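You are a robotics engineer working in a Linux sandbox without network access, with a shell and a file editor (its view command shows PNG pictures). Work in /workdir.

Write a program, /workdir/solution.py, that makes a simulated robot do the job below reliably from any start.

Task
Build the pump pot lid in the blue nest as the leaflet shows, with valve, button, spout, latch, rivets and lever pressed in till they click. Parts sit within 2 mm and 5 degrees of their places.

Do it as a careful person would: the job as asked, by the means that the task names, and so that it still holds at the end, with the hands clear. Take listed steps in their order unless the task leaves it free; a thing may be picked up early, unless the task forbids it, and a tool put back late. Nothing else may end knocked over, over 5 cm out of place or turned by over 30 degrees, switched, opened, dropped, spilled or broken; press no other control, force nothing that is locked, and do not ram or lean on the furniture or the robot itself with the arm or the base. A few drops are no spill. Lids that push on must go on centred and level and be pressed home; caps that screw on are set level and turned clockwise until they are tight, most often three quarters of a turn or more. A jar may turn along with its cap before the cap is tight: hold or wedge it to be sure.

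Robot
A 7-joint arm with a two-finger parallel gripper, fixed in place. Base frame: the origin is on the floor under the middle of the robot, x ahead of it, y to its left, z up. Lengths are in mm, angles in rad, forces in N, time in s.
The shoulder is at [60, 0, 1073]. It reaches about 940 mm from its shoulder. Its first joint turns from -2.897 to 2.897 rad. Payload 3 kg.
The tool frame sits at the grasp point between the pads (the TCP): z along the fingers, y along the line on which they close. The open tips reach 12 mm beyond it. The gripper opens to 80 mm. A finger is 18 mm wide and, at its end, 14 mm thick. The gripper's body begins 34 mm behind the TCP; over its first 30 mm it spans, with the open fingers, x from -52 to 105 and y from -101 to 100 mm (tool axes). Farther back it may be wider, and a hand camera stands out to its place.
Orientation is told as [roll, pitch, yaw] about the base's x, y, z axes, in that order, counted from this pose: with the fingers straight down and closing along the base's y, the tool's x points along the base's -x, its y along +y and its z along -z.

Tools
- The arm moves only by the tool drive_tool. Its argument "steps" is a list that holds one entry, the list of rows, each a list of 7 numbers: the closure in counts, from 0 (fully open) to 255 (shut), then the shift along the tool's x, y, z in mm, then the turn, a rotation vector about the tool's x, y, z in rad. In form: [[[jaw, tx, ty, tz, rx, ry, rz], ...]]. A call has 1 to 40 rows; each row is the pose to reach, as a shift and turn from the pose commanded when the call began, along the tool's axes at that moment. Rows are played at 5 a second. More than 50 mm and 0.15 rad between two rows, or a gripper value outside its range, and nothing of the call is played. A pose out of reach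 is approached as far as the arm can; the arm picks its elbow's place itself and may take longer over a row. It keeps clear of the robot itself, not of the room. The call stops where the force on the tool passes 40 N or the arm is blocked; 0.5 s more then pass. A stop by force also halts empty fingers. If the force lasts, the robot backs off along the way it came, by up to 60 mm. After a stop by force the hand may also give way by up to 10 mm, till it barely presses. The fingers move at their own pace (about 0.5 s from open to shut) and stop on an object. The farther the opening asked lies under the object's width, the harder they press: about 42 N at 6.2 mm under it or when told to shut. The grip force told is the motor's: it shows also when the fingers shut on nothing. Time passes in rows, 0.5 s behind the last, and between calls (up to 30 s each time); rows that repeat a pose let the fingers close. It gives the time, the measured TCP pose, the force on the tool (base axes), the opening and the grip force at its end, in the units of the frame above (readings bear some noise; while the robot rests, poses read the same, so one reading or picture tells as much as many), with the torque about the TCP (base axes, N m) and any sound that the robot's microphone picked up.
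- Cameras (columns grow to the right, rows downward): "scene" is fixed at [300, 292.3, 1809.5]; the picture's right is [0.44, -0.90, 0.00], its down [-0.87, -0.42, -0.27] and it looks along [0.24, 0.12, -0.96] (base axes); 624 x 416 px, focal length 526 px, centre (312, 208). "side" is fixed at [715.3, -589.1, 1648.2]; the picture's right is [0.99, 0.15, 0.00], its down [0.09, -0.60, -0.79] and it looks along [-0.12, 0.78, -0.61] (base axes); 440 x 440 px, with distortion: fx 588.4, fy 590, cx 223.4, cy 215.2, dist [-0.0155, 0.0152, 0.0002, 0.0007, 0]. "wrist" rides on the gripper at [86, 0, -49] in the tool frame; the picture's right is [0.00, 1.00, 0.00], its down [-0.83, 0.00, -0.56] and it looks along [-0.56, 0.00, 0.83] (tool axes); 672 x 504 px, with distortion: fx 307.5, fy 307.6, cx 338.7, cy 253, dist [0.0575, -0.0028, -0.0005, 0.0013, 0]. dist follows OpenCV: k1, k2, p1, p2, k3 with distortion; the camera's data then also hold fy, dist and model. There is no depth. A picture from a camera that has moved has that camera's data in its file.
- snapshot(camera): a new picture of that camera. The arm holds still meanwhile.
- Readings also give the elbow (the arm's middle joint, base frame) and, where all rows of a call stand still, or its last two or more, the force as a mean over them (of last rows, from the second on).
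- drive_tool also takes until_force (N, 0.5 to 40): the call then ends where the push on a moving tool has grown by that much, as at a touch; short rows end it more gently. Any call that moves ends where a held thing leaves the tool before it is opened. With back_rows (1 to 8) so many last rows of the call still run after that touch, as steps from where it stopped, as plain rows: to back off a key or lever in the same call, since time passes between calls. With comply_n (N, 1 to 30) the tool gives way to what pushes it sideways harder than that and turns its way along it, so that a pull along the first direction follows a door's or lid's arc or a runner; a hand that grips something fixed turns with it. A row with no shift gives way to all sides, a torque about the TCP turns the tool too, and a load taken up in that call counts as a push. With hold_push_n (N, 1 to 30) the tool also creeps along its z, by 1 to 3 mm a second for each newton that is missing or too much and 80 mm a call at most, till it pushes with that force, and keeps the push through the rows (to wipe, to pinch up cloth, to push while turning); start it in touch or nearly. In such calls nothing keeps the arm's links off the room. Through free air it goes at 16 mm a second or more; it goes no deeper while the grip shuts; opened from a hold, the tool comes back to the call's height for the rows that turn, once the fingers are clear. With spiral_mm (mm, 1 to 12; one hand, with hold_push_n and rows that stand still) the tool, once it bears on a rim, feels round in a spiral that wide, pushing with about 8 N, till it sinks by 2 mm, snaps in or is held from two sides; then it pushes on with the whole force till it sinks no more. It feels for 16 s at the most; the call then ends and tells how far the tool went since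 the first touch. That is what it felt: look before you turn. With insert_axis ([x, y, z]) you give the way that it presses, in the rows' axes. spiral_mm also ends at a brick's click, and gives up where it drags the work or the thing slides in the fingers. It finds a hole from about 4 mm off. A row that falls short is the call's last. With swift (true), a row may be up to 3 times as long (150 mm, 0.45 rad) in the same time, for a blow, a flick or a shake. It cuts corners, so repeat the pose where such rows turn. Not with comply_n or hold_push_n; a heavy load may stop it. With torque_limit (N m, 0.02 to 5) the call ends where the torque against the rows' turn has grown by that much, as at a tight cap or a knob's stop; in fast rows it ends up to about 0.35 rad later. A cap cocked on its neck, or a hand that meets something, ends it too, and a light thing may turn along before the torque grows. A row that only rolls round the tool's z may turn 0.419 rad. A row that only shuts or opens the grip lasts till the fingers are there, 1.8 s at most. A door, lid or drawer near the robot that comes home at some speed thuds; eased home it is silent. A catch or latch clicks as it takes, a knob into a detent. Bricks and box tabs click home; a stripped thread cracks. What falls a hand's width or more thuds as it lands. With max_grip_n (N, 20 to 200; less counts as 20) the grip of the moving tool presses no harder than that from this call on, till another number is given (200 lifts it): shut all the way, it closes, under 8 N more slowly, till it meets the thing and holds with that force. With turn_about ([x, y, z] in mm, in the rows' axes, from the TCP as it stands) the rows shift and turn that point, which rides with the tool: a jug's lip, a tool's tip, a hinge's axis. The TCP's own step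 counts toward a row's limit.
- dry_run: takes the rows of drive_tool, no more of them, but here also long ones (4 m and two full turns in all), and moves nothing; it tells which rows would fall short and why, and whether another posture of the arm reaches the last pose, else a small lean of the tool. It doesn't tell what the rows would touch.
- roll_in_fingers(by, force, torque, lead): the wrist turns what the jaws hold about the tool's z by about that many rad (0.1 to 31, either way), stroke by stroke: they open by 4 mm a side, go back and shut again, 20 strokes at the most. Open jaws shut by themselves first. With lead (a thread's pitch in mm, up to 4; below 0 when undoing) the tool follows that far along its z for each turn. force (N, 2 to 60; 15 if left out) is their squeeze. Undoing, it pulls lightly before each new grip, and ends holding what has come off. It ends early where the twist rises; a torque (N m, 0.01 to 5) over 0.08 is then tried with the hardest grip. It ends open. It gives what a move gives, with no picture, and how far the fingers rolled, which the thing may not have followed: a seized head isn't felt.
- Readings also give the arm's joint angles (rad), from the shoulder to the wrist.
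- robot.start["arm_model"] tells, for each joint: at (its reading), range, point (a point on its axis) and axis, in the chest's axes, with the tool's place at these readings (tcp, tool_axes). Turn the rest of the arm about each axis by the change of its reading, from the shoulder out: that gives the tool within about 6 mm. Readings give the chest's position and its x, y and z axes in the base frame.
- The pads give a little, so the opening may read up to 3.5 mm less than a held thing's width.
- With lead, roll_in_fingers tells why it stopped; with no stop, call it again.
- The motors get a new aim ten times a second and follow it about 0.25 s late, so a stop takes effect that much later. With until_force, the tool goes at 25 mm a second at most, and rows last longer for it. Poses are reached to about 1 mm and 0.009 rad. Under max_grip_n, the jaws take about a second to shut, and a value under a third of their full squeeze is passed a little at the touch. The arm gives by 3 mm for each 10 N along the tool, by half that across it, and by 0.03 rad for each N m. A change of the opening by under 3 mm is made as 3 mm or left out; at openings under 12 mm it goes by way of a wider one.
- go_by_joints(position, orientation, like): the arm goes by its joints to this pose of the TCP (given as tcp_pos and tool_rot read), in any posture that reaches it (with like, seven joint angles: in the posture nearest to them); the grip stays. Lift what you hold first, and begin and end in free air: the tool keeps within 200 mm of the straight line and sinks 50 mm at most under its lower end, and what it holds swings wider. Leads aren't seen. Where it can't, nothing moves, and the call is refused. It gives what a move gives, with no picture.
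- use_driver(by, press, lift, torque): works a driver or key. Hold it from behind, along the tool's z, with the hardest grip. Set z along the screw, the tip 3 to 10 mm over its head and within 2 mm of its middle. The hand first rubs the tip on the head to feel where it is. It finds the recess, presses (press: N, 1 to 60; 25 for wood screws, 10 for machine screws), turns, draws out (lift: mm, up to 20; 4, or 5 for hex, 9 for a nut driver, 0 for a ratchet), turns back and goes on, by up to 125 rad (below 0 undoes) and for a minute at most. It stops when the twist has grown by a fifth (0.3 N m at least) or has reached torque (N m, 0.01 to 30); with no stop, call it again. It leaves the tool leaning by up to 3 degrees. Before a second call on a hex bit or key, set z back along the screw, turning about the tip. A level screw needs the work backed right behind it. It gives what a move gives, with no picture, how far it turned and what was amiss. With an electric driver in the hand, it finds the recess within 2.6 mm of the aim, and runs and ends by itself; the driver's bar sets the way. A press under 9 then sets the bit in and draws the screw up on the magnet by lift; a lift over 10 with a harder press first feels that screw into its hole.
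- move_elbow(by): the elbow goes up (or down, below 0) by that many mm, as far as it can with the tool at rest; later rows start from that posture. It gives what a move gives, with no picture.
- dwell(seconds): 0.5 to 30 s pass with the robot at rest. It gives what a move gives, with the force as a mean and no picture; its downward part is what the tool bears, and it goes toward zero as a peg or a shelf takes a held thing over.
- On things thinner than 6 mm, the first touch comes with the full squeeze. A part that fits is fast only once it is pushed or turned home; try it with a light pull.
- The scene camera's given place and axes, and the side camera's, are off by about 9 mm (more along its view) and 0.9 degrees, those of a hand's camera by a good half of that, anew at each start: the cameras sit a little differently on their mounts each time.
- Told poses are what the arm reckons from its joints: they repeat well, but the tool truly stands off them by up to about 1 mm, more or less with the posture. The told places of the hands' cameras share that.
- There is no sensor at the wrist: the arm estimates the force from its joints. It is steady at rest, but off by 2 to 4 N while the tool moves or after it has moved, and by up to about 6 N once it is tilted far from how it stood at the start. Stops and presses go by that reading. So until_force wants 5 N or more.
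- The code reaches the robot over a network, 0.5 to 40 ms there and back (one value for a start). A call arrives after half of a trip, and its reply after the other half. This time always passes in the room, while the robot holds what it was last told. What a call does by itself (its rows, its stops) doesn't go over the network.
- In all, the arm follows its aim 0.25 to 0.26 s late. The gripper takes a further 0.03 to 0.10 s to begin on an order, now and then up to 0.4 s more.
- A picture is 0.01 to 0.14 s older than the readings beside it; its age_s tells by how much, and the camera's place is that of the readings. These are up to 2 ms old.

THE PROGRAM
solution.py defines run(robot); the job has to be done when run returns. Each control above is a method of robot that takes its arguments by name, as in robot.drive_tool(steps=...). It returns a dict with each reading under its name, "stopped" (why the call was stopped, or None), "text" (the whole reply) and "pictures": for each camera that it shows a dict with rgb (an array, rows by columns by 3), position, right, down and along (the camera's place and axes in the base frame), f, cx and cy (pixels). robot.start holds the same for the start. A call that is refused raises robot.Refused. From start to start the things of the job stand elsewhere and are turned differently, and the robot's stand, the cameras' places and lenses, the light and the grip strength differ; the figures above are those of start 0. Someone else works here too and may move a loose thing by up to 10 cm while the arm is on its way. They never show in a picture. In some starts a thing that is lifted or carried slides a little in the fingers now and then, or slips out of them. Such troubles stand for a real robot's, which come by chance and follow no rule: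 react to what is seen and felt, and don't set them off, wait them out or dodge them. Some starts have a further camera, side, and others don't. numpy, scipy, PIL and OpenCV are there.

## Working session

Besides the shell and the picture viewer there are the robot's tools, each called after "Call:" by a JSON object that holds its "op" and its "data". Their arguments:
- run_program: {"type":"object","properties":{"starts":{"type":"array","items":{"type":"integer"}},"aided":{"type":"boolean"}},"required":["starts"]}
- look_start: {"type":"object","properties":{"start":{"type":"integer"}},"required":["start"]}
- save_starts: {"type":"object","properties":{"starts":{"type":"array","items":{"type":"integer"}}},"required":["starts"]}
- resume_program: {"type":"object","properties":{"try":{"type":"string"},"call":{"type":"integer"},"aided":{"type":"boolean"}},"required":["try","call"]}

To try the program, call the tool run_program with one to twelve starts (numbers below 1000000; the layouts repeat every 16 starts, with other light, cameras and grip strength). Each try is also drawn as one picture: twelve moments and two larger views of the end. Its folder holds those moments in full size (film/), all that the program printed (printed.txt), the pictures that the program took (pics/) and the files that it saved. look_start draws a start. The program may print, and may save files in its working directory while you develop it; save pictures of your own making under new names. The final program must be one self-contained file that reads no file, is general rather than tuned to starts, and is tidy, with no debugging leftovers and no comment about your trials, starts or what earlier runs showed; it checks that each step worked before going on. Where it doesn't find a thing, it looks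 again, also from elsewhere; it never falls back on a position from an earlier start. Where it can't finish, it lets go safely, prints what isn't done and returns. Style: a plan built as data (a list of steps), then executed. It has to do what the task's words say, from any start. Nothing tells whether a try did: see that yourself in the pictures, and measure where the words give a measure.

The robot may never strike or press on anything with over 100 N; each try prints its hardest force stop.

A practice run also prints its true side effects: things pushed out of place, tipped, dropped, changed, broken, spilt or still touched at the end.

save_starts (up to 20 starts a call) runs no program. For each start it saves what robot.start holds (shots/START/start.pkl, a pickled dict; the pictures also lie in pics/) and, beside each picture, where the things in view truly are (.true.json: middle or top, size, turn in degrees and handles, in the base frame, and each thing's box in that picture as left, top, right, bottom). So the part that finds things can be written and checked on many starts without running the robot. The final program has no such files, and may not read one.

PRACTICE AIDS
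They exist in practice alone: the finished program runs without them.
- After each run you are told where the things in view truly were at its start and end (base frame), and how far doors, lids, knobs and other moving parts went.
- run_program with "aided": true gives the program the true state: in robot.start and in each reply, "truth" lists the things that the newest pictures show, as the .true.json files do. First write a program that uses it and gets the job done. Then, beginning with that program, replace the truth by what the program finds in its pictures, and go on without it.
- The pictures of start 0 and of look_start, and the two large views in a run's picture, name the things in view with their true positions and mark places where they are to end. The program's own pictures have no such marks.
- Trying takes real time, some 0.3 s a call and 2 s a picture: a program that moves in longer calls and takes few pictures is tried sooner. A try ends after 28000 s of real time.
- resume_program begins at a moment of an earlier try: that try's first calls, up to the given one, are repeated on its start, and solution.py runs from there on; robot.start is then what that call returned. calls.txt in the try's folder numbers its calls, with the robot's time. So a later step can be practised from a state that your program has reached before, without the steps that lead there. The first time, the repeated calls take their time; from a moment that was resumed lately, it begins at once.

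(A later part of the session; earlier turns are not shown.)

View /tmp/a.png

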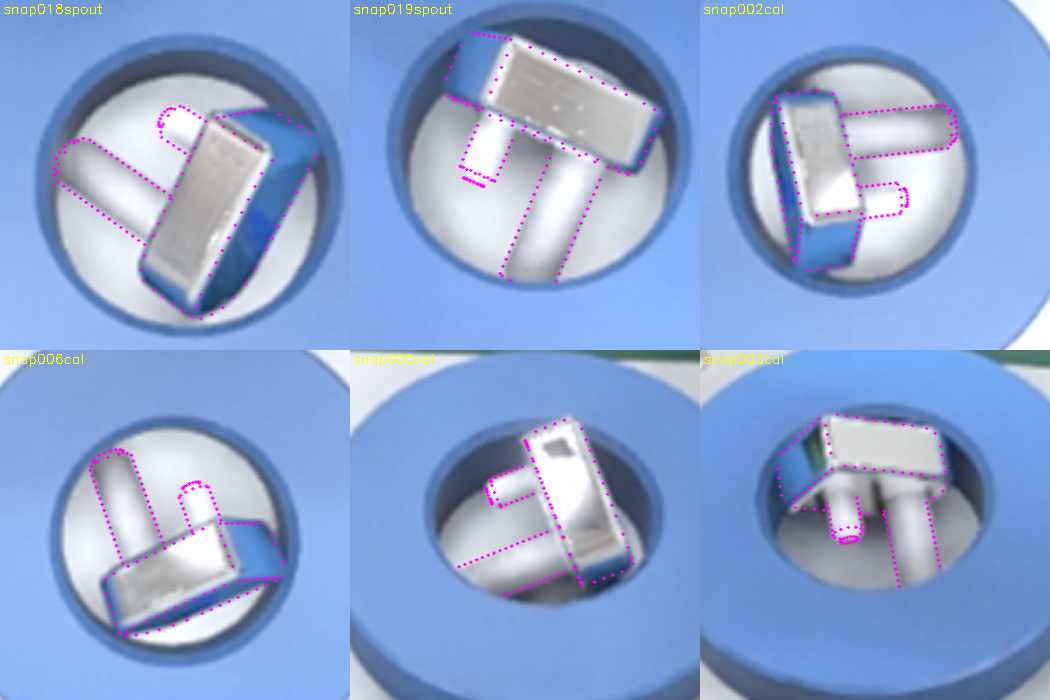

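```bash
cd /workdir/dev; ls; wc -l p[0-9][0-9]_*.py; cat /tmp/s2.txt | tail -20
```

```text
bak
base.py
build.sh
c1.py
cal0.pkl
cal1.pkl
cal10.pkl
cal11.pkl
cal12.pkl
cal13.pkl
cal14.pkl
cal15.pkl
cal2.pkl
cal3.pkl
cal4.pkl
cal5.pkl
cal6.pkl
cal7.pkl
cal8.pkl
cal9.pkl
cam.py
d1.py
d2.py
d3.py
d4.py
d5.py
data.py
devlib.py
e.py
e1.py
ed.py
found0.pkl
found1.pkl
found10.pkl
found11.pkl
found12.pkl
found13.pkl
found14.pkl
found15.pkl
found2.pkl
found3.pkl
found4.pkl
found5.pkl
found6.pkl
found7.pkl
found8.pkl
found9.pkl
g1.py
g2.py
gt0.pkl
gt1.pkl
gt10.pkl
gt11.pkl
gt12.pkl
gt13.pkl
gt14.pkl
gt15.pkl
gt2.pkl
gt3.pkl
gt4.pkl
gt5.pkl
gt6.pkl
gt7.pkl
gt8.pkl
gt9.pkl
k1.py
k2.py
k3.py
k4.py
m1.py
m2.py
m3.py
m4.py
m5.py
m6.py
m7.py
meas.py
mont.py
p10_geom.py
p20_shape.py
p30_view.py
p40_parts.py
p50_arm.py
p60_bench.py
p7.pkl
p70_plan.py
p80_scout.py
p85_worker.py
p90_main.py
s1.py
s2.py
say.txt
show.py
st.py
t1.py
t2.py
t3.py
tail_collect.py
tail_j.py
true13.pkl
w1.py
w2.py
w3.py
w4.py
w5.py
    96 p10_geom.py
   173 p20_shape.py
   295 p30_view.py
   182 p40_parts.py
   223 p50_arm.py
   242 p60_bench.py
   256 p70_plan.py
   243 p80_scout.py
   333 p85_worker.py
    54 p90_main.py
  2097 total
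(12, 5, 4, 6940) latch gap 25 ok latA2.8 latA0.5 latR2.7(45,-45) 9s
(5, 6, 0, 9183) spout gap 7 ok spoA0.2 spoR2.7(-25,65) 4s
(5, 6, 1, 3868) spout gap 2 ok spoA0.8 spoA2.3 spoA1.2 spoR2.6(45,-45) 36s
(7, 6, 2, 390) spout gap 44 ok spoA3.1 spoA0.3 spoR2.7(-25,65) 6s
(5, 6, 3, 5327) spout gap 4 ok spoA2.1 spoR2.6(45,-45) 16s
(5, 8, 0, 2239) rivet gap 26 ok rivR3.5(45,-45) 4s
(11, 8, 1, 8417) rivet gap 11 ok rivA2.9 rivA0.3 rivR3.5(45,-45) 19s
(5, 11, 0, 7301) lever gap 6 ok levA0.9 levR3.6(50,-40) 4s
(13, 11, 1, 8607) lever gap 80 ok lev:3.9(-25,65) 0s
(11, 11, 2, 9723) lever gap 2 ok levA3.6 levA0.6 levR3.4(45,-45) 7s
(11, 1, 0, 5929) valve gap 11 ok valA1.4 valR2.8(45,-45) 6s
(14, 1, 1, 2640) valve gap 76 ok valA1.8 valA0.1 valR2.8(45,-45) 15s
(12, 2, 0, 7559) spring gap 29 ok  0s
(7, 2, 1, 8028) spring gap 6 ok sprA0.1 spr:3.5(45,-45)s2 3s
(8, 3, 0, 8160) bellows gap 23 ok  4s
(11, 3, 1, 7449) bellows gap 15 ok bel:4.1(40,-50)s2 1s
(14, 4, 0, 5747) button gap 10 ok  2s
(14, 4, 1, 7972) button gap 41 ok but:3.0(25,-65) 1s
(7, 4, 2, 5319) button gap 63 ok butA3.0 but:1.9(45,-45) 5s
(5, 5, 0, 4393) latch gap 3 ok latA3.3 latR2.6(45,-45) 3s
```

```bash
cd /workdir/dev; cat p10_geom.py p20_shape.py p30_view.py
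```

```text
import collections
import contextlib
import dataclasses
import functools
import itertools
import math

import cv2
import numpy as np
from scipy.spatial.transform import Rotation

# ---------------------------------------------------------------------------
# Poses: 4 x 4 matrices, mm and rad
# ---------------------------------------------------------------------------

X, Y, Z = np.eye(3)


def pose(rotation=None, place=(0.0, 0.0, 0.0)):
    out = np.eye(4)
    if rotation is not None:
        out[:3, :3] = rotation
    out[:3, 3] = place
    return out


def shift(x, y=0.0, z=0.0):
    return pose(place=x if np.ndim(x) else (x, y, z))


def turn(vector):
    return pose(cv2.Rodrigues(np.asarray(vector, float))[0])


def level(x, y, z, yaw=0.0):
    return shift(x, y, z) @ turn(Z * yaw)


def raised(where, height):
    return shift(0, 0, height) @ where


def inverse(a):
    return np.linalg.inv(a)


def apply(a, points):
    return np.asarray(points, float) @ a[:3, :3].T + a[:3, 3]


def rotvec(a):
    return Rotation.from_matrix(a[:3, :3]).as_rotvec()


def nudge(a, step):
    """The pose shifted by step[:3] and turned by step[3:] about its own origin, in the outer axes."""
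    return pose(turn(step[3:])[:3, :3] @ a[:3, :3], a[:3, 3] + step[:3])


def difference(a, b):
    """The step that nudges b onto a."""
    return np.r_[a[:3, 3] - b[:3, 3], rotvec(a @ inverse(b))]


def norm(vector):
    return float(np.linalg.norm(vector))


def unit(vector):
    vector = np.asarray(vector, float)
    return vector / (np.sqrt(np.einsum("...i,...i", vector, vector))[..., None] + 1e-12)


def wrap(angle):
    return (angle + math.pi) % math.tau - math.pi


def tilt(a):
    """The angle between the pose's z and straight up."""
    return math.acos(np.clip(a[2, 2], -1, 1))


def bearing(vector):
    return math.atan2(vector[1], vector[0])


def polar(radius, angle):
    return np.array([radius * math.cos(angle), radius * math.sin(angle), 0.0])


def align(a, b):
    """The shortest turn that brings direction a onto direction b."""
    axis = np.cross(a, b)
    if norm(axis) < 1e-9 and np.dot(a, b) < 0:
        return turn(unit(np.cross(a, X if abs(a[0]) < 0.9 else Y)) * math.pi)
    return turn(unit(axis) * math.atan2(norm(axis), np.dot(a, b)))


# ---------------------------------------------------------------------------
# Shapes: solids, and the edges that a camera sees of them
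# ---------------------------------------------------------------------------

def slab_span(start, way, low, high):
    a, b = (low - start) / way, (high - start) / way
    return np.minimum(a, b), np.maximum(a, b)


def disc_span(x, y, way_x, way_y, radius):
    a = way_x * way_x + way_y * way_y
    b = x * way_x + y * way_y
    root = np.sqrt(np.maximum(b * b - a * (x * x + y * y - radius * radius), 0.0))
    return (-b - root) / a, (-b + root) / a


class Shape:
    """Upright tubes and boxes. Edges carry a sign: +1 where their inner side is the darker one.

    blur is the margin by which the solids are grown where they hide another thing.
    """

    def __init__(self, blur=-0.4, see_through=False):
        self.blur, self.see_through = blur, see_through
        self.tubes, self.boxes = np.zeros((0, 6)), np.zeros((0, 6))
        self.rods, self.edges = np.zeros((0, 7)), np.zeros((0, 7))

    def _add(self, points, tangents, sign):
        self.edges = np.vstack([self.edges, np.c_[points, tangents, np.full(len(points), sign)]])
        return self

    def ring(self, radius, z, at=(0, 0), sign=0, count=None):
        angles = np.linspace(0, math.tau, count or int(np.clip(radius * 3, 16, 96)), endpoint=False)
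        c, s = np.cos(angles), np.sin(angles)
        return self._add(np.c_[at[0] + radius * c, at[1] + radius * s, z + 0 * c], np.c_[-s, c, 0 * c], sign)

    def line(self, a, b, sign=0, count=None):
        a, b = np.array(a, float), np.array(b, float)
        count = count or int(np.clip(norm(b - a) / 1.5, 4, 30))
        share = (np.arange(count) + 1.0)[:, None] / (count + 1)
        return self._add(a + share * (b - a), np.tile(unit(b - a), (count, 1)), sign)

    def outline(self, corners, z, sign=0, count=None):
        for a, b in zip(corners, corners[1:]):
            self.line((*a, z), (*b, z), sign, count)
        return self

    def frame(self, x0, x1, y0, y1, z, sign=0, count=None):
        return self.outline([(x0, y0), (x1, y0), (x1, y1), (x0, y1), (x0, y0)], z, sign, count)

    def rod(self, radius, a, b, count=None):
        """A rounded surface about the line from a to b, whose outline depends on where it is seen from."""
        a, b = np.array(a, float), np.array(b, float)
        points = np.linspace(a, b, (count or int(np.clip(norm(b - a) / 1.2, 3, 16))) + 2)[1:-1]
        self.rods = np.vstack([self.rods, [(*point, *unit(b - a), radius) for point in points]])
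        return self

    def flank(self, radius, z0, z1, at=(0, 0), count=None):
        return self.rod(radius, (*at, z0), (*at, z1), count)

    def tube(self, radius, z0, z1, at=(0, 0), bore=0.0):
        self.tubes = np.vstack([self.tubes, (at[0], at[1], radius, bore, z0, z1)])
        return self

    def box(self, x0, x1, y0, y1, z0, z1):
        self.boxes = np.vstack([self.boxes, (x0, x1, y0, y1, z0, z1)])
        return self

    def block(self, x0, x1, y0, y1, z0, z1, count=None):
        """A box with all of its edges."""
        self.frame(x0, x1, y0, y1, z0, count=count).frame(x0, x1, y0, y1, z1, count=count)
        for x, y in ((x0, y0), (x1, y0), (x1, y1), (x0, y1)):
            self.line((x, y, z0), (x, y, z1), count=count)
        return self.box(x0, x1, y0, y1, z0, z1)

    def pillow(self, radius, x0, x1, y0, y1, z0, z1, count=None):
        """A box with rounded edges."""
        outer = np.array([(x0, x1), (y0, y1), (z0, z1)], float)
        inner = outer + (radius, -radius)
        for a, b in itertools.combinations(itertools.product(*inner), 2):
            if np.count_nonzero(np.subtract(a, b)) == 1:
                self.rod(radius, a, b, count)
        for axis in range(3):
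            self.box(*np.where(np.arange(3)[:, None] == axis, outer, inner).ravel())
        return self

    def hulls(self):
        return list(self.skins(25.0))

    def bounds(self):
        points = np.vstack(self.hulls)
        return points.min(0), points.max(0)

    def contour(self, eye):
        """Rows of point, tangent and sign for all edges and for the rods' outlines as seen from the eye."""
        points, axes, radius = self.rods[:, :3], self.rods[:, 3:6], self.rods[:, 6:]
        toward = eye - points - axes * ((eye - points) * axes).sum(1)[:, None]
        cosine = np.minimum(radius / (np.linalg.norm(toward, axis=1)[:, None] + 1e-9), 1)
        forward, aside = unit(toward) * cosine, np.cross(axes, unit(toward)) * np.sqrt(1 - cosine ** 2)
        return np.concatenate([self.edges, *(np.c_[points + radius * (forward + side * aside), axes, 0 * radius]
                                             for side in (-1, 1))])

    def may_hide(self, centre, radius, eye):
        """Whether the solids come near the way from the eye to a ball."""
        low, high = self.bounds
        near, far = slab_span(centre, eye - centre + 1e-9, low - radius - 1, high + radius + 1)
        return not self.see_through and max(near.max(), 0) < min(far.min(), 1)

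    def hides(self, points, eye, grow=-0.15):
        """Which points have some of the solids, grown by a margin, between them and the eye."""
        hidden = np.zeros(len(points), bool)
        starts, ways = points.T, unit(eye - points).T + 1e-9
        if len(self.boxes):
            near, far = 0.0, np.inf
            for start, way, (low, high) in zip(starts, ways, self.boxes.T.reshape(3, 2, -1, 1)):
                enter, leave = slab_span(start, way, low - grow, high + grow)
                near, far = np.maximum(near, enter), np.minimum(far, leave)
            hidden |= (far - near > 0.05).any(0)
        if len(self.tubes):
            x, y, radius, bore, z0, z1 = self.tubes.T[..., None]
            near, far = slab_span(starts[2], ways[2], z0 - grow, z1 + grow)
            enter, leave = disc_span(starts[0] - x, starts[1] - y, ways[0], ways[1], radius + grow)
            near, far = np.maximum(np.maximum(near, enter), 0), np.minimum(far, leave)
            enter, leave = disc_span(starts[0] - x, starts[1] - y, ways[0], ways[1], (bore - grow) * (bore > 0))
            hollow = np.maximum(np.minimum(far, leave) - np.maximum(near, enter), 0)
            hidden |= (far - near - hollow > 0.05).any(0)
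        return hidden

    def distance(self, points):
        """How far each point is from the solids; below 0 inside."""
        x0, x1, y0, y1, z0, z1 = self.boxes.T[..., None]
        x, y, radius, bore, bottom, top = self.tubes.T[..., None]
        px, py, pz = points.T
        r = np.hypot(px - x, py - y)
        gaps = np.concatenate([[np.maximum(x0 - px, px - x1), np.maximum(y0 - py, py - y1), np.maximum(z0 - pz, pz - z1)],
                               [r - radius, np.where(bore > 0, bore - r, -np.inf), np.maximum(bottom - pz, pz - top)]], 1)
        return (np.sqrt((np.maximum(gaps, 0) ** 2).sum(0)) + np.minimum(gaps.max(0), 0)).min(0)

    def height(self, points):
        """The top of the solids over each point; 0 beside them."""
        px, py, top = points[..., 0], points[..., 1], np.zeros(points.shape[:-1])
        for x0, x1, y0, y1, _, z1 in self.boxes:
            top = np.maximum(top, z1 * ((px > x0) & (px < x1) & (py > y0) & (py < y1)))
        for x, y, radius, bore, _, z1 in self.tubes:
            r = np.hypot(px - x, py - y)
            top = np.maximum(top, z1 * ((r >= bore) & (r < radius)))
        return top

    def skins(self, pitch):
        """For each solid, points on its surface about pitch apart."""
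        def spaced(low, high):
            return np.linspace(low, high, int(math.ceil((high - low) / pitch)) + 1)

        for low, high in zip(self.boxes[:, ::2], self.boxes[:, 1::2]):
            grid = np.stack(np.meshgrid(*map(spaced, low, high)), -1).reshape(-1, 3)
            yield grid[(np.isclose(grid, low) | np.isclose(grid, high)).any(1)]
        for x, y, radius, _, z0, z1 in self.tubes:
            angles = np.linspace(0, math.tau, 4 * max(4, int(math.ceil(radius * 1.6 / pitch))), endpoint=False)
            yield np.vstack([np.c_[x + radius * np.cos(angles), y + radius * np.sin(angles), z + 0 * angles]
                             for z in spaced(z0, z1)])

    def skin(self, pitch):
        return np.vstack(list(self.skins(pitch)))

    def crust(self):
        """Points on all faces of the solids, under a millimetre apart."""
        faces = [Shape().tube(ring, z, z, (x, y)).skin(0.8) for x, y, radius, bore, *ends in self.tubes
                 for ring in np.arange(bore, radius, 0.8) for z in ends]
        return np.vstack([self.skin(0.8), *faces])


# ---------------------------------------------------------------------------
# Pictures, and fitting shapes to their edges
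# ---------------------------------------------------------------------------

class View:
    """One picture with its camera. mount is how the camera truly sits against its told pose."""

    def __init__(self, picture, mount=None):
        self.rgb = np.asarray(picture["rgb"], np.float32)
        self.tone = cv2.GaussianBlur(16.0 * np.sqrt(self.rgb + 8.0), (0, 0), 0.6)
        axes = Rotation.from_matrix(np.array([picture[k] for k in ("right", "down", "along")], float).T)
        self.told = pose(axes.as_matrix(), picture["position"])
        self.pose = self.told if mount is None else self.told @ mount
        self.focal = np.array([picture["f"], picture.get("fy", picture["f"])], float)
        self.centre = np.array([picture["cx"], picture["cy"]], float)
        self.dist = np.array(picture.get("dist", np.zeros(5)), float)
        self.fingers = []

    @property
    def eye(self):
        return self.pose[:3, 3]

    def project(self, points, camera=None):
        camera = self.pose if camera is None else camera
        local = (points - camera[:3, 3]) @ camera[:3, :3]
        depth = np.maximum(local[..., 2], 0.5 * np.hypot(local[..., 0], local[..., 1]) + 1e-6)
        x, y = local[..., 0] / depth, local[..., 1] / depth
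        k1, k2, p1, p2, k3 = self.dist
        r2 = x * x + y * y
        gain = 1 + r2 * (k1 + r2 * (k2 + r2 * k3)) + 2 * (p1 * y + p2 * x)
        pixels = np.empty(np.shape(x) + (2,))
        pixels[..., 0] = (x * gain + p2 * r2) * self.focal[0] + self.centre[0]
        pixels[..., 1] = (y * gain + p1 * r2) * self.focal[1] + self.centre[1]
        return pixels

    def rays(self, pixels):
        matrix = np.array([[self.focal[0], 0, self.centre[0]], [0, self.focal[1], self.centre[1]], [0, 0, 1]])
        flat = cv2.undistortPoints(np.asarray(pixels, float).reshape(-1, 1, 2), matrix, self.dist).reshape(-1, 2)
        return np.c_[flat, np.ones(len(flat))] @ self.pose[:3, :3].T

    def on_level(self, pixels, z):
        rays = self.rays(pixels)
        return self.eye + rays * (z - self.eye[2]) / rays[:, 2:]

    def within(self, pixels, margin=5):
        x, y, (rows, columns) = pixels[..., 0], pixels[..., 1], self.rgb.shape[:2]
        return (x > margin) & (y > margin) & (x < columns - 1 - margin) & (y < rows - 1 - margin)

    def sample(self, pixels, image=None):
        flat = pixels.reshape(-1, 2).astype(np.float32)
        grid = np.concatenate([flat, np.zeros((256 - len(flat) % 256, 2), np.float32)]).reshape(-1, 256, 2)
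        image = self.tone if image is None else image
        values = cv2.remap(image, grid, None, cv2.INTER_LINEAR, borderMode=cv2.BORDER_REPLICATE)
        return values.reshape(grid.shape[0] * 256, -1)[:len(flat)].reshape(pixels.shape[:-1] + image.shape[2:])

    def uncovered(self, others):
        """The picture's mask of what neither the fingers nor the other things may cover."""
        mask = np.ones(self.rgb.shape[:2], np.float32)
        for shape, where in (*others, *self.fingers):
            for points in shape.hulls:
                hull = cv2.convexHull(np.rint(self.project(apply(where, points))).astype(np.int32))
                cv2.fillConvexPoly(mask, hull, 0.0)
        return cv2.erode(mask, np.ones((3, 3)))

    def in_the_way(self, others, centre, radius):
        """Those of the other things and the fingers that may hide something of a ball."""
        return [(shape, where) for shape, where in (*others, *self.fingers)
                if shape.may_hide((centre - where[:3, 3]) @ where[:3, :3], radius, (self.eye - where[:3, 3]) @ where[:3, :3])]

    def open_to(self, points, screens):
        """Which points lie in the picture with none of the screens before them."""
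        seen = self.within(self.project(points))
        for shape, where in screens:
            back = inverse(where)
            seen &= ~shape.hides(apply(back, points), apply(back, self.eye), shape.blur)
        return seen

    def visible(self, shape, placed, screens=()):
        """The shape's edge rows that this picture shows."""
        eye = apply(inverse(placed), self.eye)
        rows = shape.contour(eye)
        rows = rows[~shape.hides(rows[:, :3], eye)]
        return rows[self.open_to(apply(placed, rows[:, :3]), screens)]

    def trace(self, rows, placed):
        """Pixels and outward normals of edge rows."""
        pixels = self.project(apply(placed, rows[:, :3]))
        along = unit(self.project(apply(placed, rows[:, :3] + 0.2 * rows[:, 3:6])) - pixels)
        return pixels, np.c_[-along[:, 1], along[:, 0]]

    def find_edges(self, pixels, normals, signs, reach):
        """For each pixel the offset along its normal of the likeliest edge, and that edge's weight."""
        offsets = np.arange(-reach - 1.5, reach + 1.6, 0.5)
        along = np.c_[normals[:, 1], -normals[:, 0]]
        spots = (pixels[:, None, None] + offsets[None, :, None, None] * normals[:, None, None]
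                 + np.array([-1.2, 0, 1.2])[None, None, :, None] * along[:, None, None])
        profile = self.sample(spots).mean(2)
        slope = profile[:, 2:] - profile[:, :-2]
        strength = np.linalg.norm(slope, axis=2)
        strength[slope.sum(2) * signs[:, None] < 0] = 0.0
        left, middle, right = strength[:, :-2], strength[:, 1:-1], strength[:, 2:]
        merit = np.where((middle >= left) & (middle > right), middle, 0.0)
        merit = merit * np.exp(-0.5 * (offsets[2:-2] / (0.7 * reach)) ** 2)
        best = (np.arange(len(pixels)), merit.argmax(1))
        bend = np.minimum(left[best] - 2 * middle[best] + right[best], -1e-6)
        offset = offsets[2:-2][best[1]] + 0.25 * np.clip((left[best] - right[best]) / bend, -2, 2)
        return offset, ramp(middle[best], 2.5, 9.0) * (merit[best] > 0)


def ramp(value, low, high):
    return np.clip((value - low) / (high - low), 0.0, 1.0)


def colour_share(rgb, colour):
    """How much, from 0 to 1, each pixel is of the named colour."""
    r, g, b = np.moveaxis(rgb, -1, 0)
    high, low = rgb.max(-1), rgb.min(-1)
    scale = high + 15.0
    if colour == "red":
        return ramp((r - np.maximum(g, b)) / scale, 0.2, 0.36)
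    if colour == "yellow":
        return ramp((np.minimum(r, g + 20) - b) / scale, 0.2, 0.36) * ramp(g / (r + 1), 0.55, 0.7)
    if colour == "blue":
        return ramp((b - r) / scale, 0.14, 0.28) * ramp((b - g) / scale, 0.0, 0.1)
    if colour == "green":
        return ramp((g - np.maximum(r, b)) / scale, 0.15, 0.28) * ramp((r - b) / scale, -0.14, -0.07) * ramp(g, 50, 80)
    if colour == "bench":
        return ramp((g - r) / scale, 0.04, 0.11) * ramp((g - b) / scale, -0.06, 0.0)
    if colour == "dark":
        return ramp((g - r) / scale, 0.16, 0.07) * ramp(high, 125, 85) * ramp((high - low) / scale, 0.32, 0.2)
    if colour == "wire":
        return ramp((g - r) / scale, 0.22, 0.1) * ramp(low, 45, 80)
    if colour == "grey":
        return ramp((high - low) / scale, 0.3, 0.2) * ramp((g - np.maximum(r, b)) / scale, 0.08, 0.03) * ramp(low, 30, 55)
    return ramp((high - low) / scale, 0.28, 0.16) * ramp(low, 75, 120)


def adjust(sights, spread, reaches):
    """Finds the state that lays model edges on picture edges.

    sights(state) lists (view, camera pose, shape, shape's pose, things in the way);
    spread is how far each entry of the state is expected to be from 0.
    """
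    spread = np.asarray(spread, float)
    state = np.zeros(len(spread))
    for reach in reaches:
        marks = []
        for view, camera, shape, placed, screens in sights(state):
            view.pose = camera
            rows = view.visible(shape, placed, screens)
            if len(rows) == 0:
                marks.append(None)
                continue
            pixels, normals = view.trace(rows, placed)
            offset, weight = view.find_edges(pixels, normals, rows[:, 6], reach)
            marks.append((rows[:, :3], pixels + offset[:, None] * normals, normals, weight))
        if all(mark is None for mark in marks):
            break

        def misses(at):
            return np.concatenate([((view.project(apply(placed, mark[0]), camera) - mark[1]) * mark[2]).sum(1)
                                   for (view, camera, _, placed, _), mark in zip(sights(at), marks) if mark])

        weight = np.concatenate([mark[3] for mark in marks if mark])
        miss = misses(state)
        slopes = np.stack([misses(state + step) - miss for step in np.eye(len(state)) * 1e-4], 1) / 1e-4
        change = np.zeros(len(state))
        for width in (0.8, 0.5, 0.3, 0.25):
            trust = weight / (1 + ((miss + slopes @ change) / (width * reach)) ** 2) / (0.3 * reach + 0.5) ** 2
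            change = -np.linalg.solve(slopes.T @ (slopes * trust[:, None]) + np.diag(spread ** -2.0),
                                      slopes.T @ (trust * miss) + state / spread ** 2)
        state = state + change
    return state


def fit(views, part, placed, spread, others=(), reaches=(5, 3, 2, 2), pivot=None):
    """The part's pose, refined; spread holds for shifts and turns in the pivot's frame, else about its middle."""
    middle = apply(placed, part.middle)
    pivot = shift(middle) if pivot is None else pivot
    held = inverse(pivot) @ placed
    screens = [view.in_the_way(others, middle, part.radius + 5) for view in views]

    def moved(state):
        return pivot @ nudge(np.eye(4), state) @ held

    def sights(state):
        where = moved(state)
        return [(view, view.pose, part.shape, where, hiding) for view, hiding in zip(views, screens)]

    return moved(adjust(sights, spread, reaches))


def edge_match(views, part, placed, others=()):
    """How many of the part's edges, from 0 to 1, the pictures show where they should be."""
    marks = []
    for view in views:
        rows = view.visible(part.shape, placed, view.in_the_way(others, apply(placed, part.middle), part.radius))
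        if len(rows) >= 12:
            offset, weight = view.find_edges(*view.trace(rows, placed), rows[:, 6], 2)
            marks.append(weight * np.exp(-0.5 * (offset / 0.9) ** 2))
    return float(np.concatenate(marks).mean()) if marks else 0.0


def colour_match(views, part, placed, others=()):
    marks = []
    for view, (colour, points) in itertools.product(views, part.paint):
        points = apply(placed, points)
        points = points[view.open_to(points, view.in_the_way(others, apply(placed, part.middle), part.radius))]
        if len(points):
            marks.append(colour_share(view.sample(view.project(points), view.rgb), colour))
    return float(np.concatenate(marks).mean()) if marks else 0.9


def bench_around(views, part, placed, others):
    """How much, from 0 to 1, of what lies round the part is bare bench, known things aside."""
    marks = [np.ones(2)]
    for view in views:
        pixels = view.project(apply(placed, part.skin))
        centre = (pixels.min(0) + pixels.max(0)) / 2
        ways = circle_points(1, 0, 24)[:, :2]
        ring = centre + ways * (((pixels - centre) @ ways.T).max(0) + 6)[:, None]
        points = view.on_level(ring, apply(placed, part.skin)[:, 2].min() + 1)
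        seen = view.open_to(points - 0.5 * Z, view.in_the_way(others, apply(placed, part.middle), 2 * part.radius + 20))
        marks.append(colour_share(view.sample(ring, view.rgb), "bench")[seen])
    return float(np.concatenate(marks).mean())


def agreement(views, part, placed, others=()):
    return edge_match(views, part, placed, others) * colour_match(views, part, placed, others)


def best_fit(views, part, guesses, spread, others=(), pivot=None):
    """The best of the fits that begin at these guesses, the first being favoured, and its edge match."""
    fits = [fit(views, part, guess, spread, others, (3, 2, 2), pivot) for guess in guesses]
    scores = [edge_match(views, part, where, others) for where in fits]
    best = np.argmax(np.array(scores) - 0.03 * (np.arange(len(fits)) > 0))
    return fits[best], scores[best]


def edge_maps(tone):
    """For eight directions, how much of an edge facing that way lies at or beside each pixel."""
    gx, gy = (cv2.Sobel(tone, cv2.CV_32F, *order, scale=0.125) for order in ((1, 0), (0, 1)))
    xx, xy, yy = (gx * gx).sum(2), (gx * gy).sum(2), (gy * gy).sum(2)
    strength = ramp(np.sqrt(xx + yy), 1.2, 6.0)
    maps = []
    for angle in np.arange(8) * math.pi / 8:
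        c, s = math.cos(angle), math.sin(angle)
        facing = ((c * c * xx + 2 * c * s * xy + s * s * yy) / (xx + yy + 1e-6)) ** 4
        maps.append(cv2.GaussianBlur((strength * facing).astype(np.float32), (0, 0), 0.7))
    return np.array(maps)


def match(view, part, guesses, radius, others=(), keep=4):
    """Slides each guessed pose across the picture by up to radius; gives the best as (merit, pose)."""
    middle = apply(guesses[0], part.middle)
    screens = view.in_the_way(others, middle, part.radius)
    per_mm = view.focal[0] / norm(middle - view.eye)
    zoom = min(1.0, max(22.0, 0.45 * part.radius) / (part.radius * per_mm))
    slide = int(math.ceil(radius * per_mm * zoom))
    half = slide + int(1.6 * part.radius * per_mm * zoom) + 4
    side = 2 * half + 1
    corner = view.project(middle) - half / zoom
    grid = corner + np.stack(np.meshgrid(*[np.arange(side)] * 2), -1) / zoom
    inside = view.within(grid, 0)
    maps = (edge_maps(view.sample(grid, cv2.GaussianBlur(view.tone, (0, 0), 0.4 / zoom))) * inside).ravel()
    rgb = view.sample(grid, view.rgb)
    shares = {colour: (colour_share(rgb, colour) * inside).ravel() for colour, _ in part.paint}
    steps = np.stack(np.meshgrid(*[np.arange(-slide, slide + 1)] * 2), -1).reshape(-1, 2)
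    steps = steps[np.hypot(*steps.T) <= slide + 0.5]
    strides = steps[:, 1] * side + steps[:, 0]

    def cells(pixels):
        spot = np.clip(np.rint((pixels - corner) * zoom).astype(int), slide, side - 1 - slide)
        return (spot[:, 1] * side + spot[:, 0])[:, None]

    found = []
    for guess in guesses:
        colours = np.concatenate([shares[colour][cells(view.project(apply(guess, points))) + strides]
                                  for colour, points in part.paint]).mean(0)
        worth = np.flatnonzero(colours > max(0.25, colours.max() - 0.45))
        rows = view.visible(part.shape, guess, screens) if len(worth) else ()
        if len(rows) < 12:
            continue
        pixels, normals = view.trace(rows[::1 + len(rows) // 130], guess)
        facing = np.rint(np.arctan2(normals[:, 1], normals[:, 0]) * 8 / math.pi).astype(int) % 8
        merit = maps[facing[:, None] * side * side + cells(pixels) + strides[worth]].mean(0) * colours[worth]
        found.append((merit.max(), guess, steps[worth[merit.argmax()]] / zoom))
    chosen = []
    for merit, guess, step in sorted(found, key=lambda entry: -entry[0]):
        if len(chosen) < keep and all(part.angle_between(guess, other) > 0.35 for _, other in chosen):
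            middle = apply(guess, part.middle)
            chosen.append((merit, shift(view.on_level(view.project(middle) + step, middle[2])[0] - middle) @ guess))
    return chosen
```

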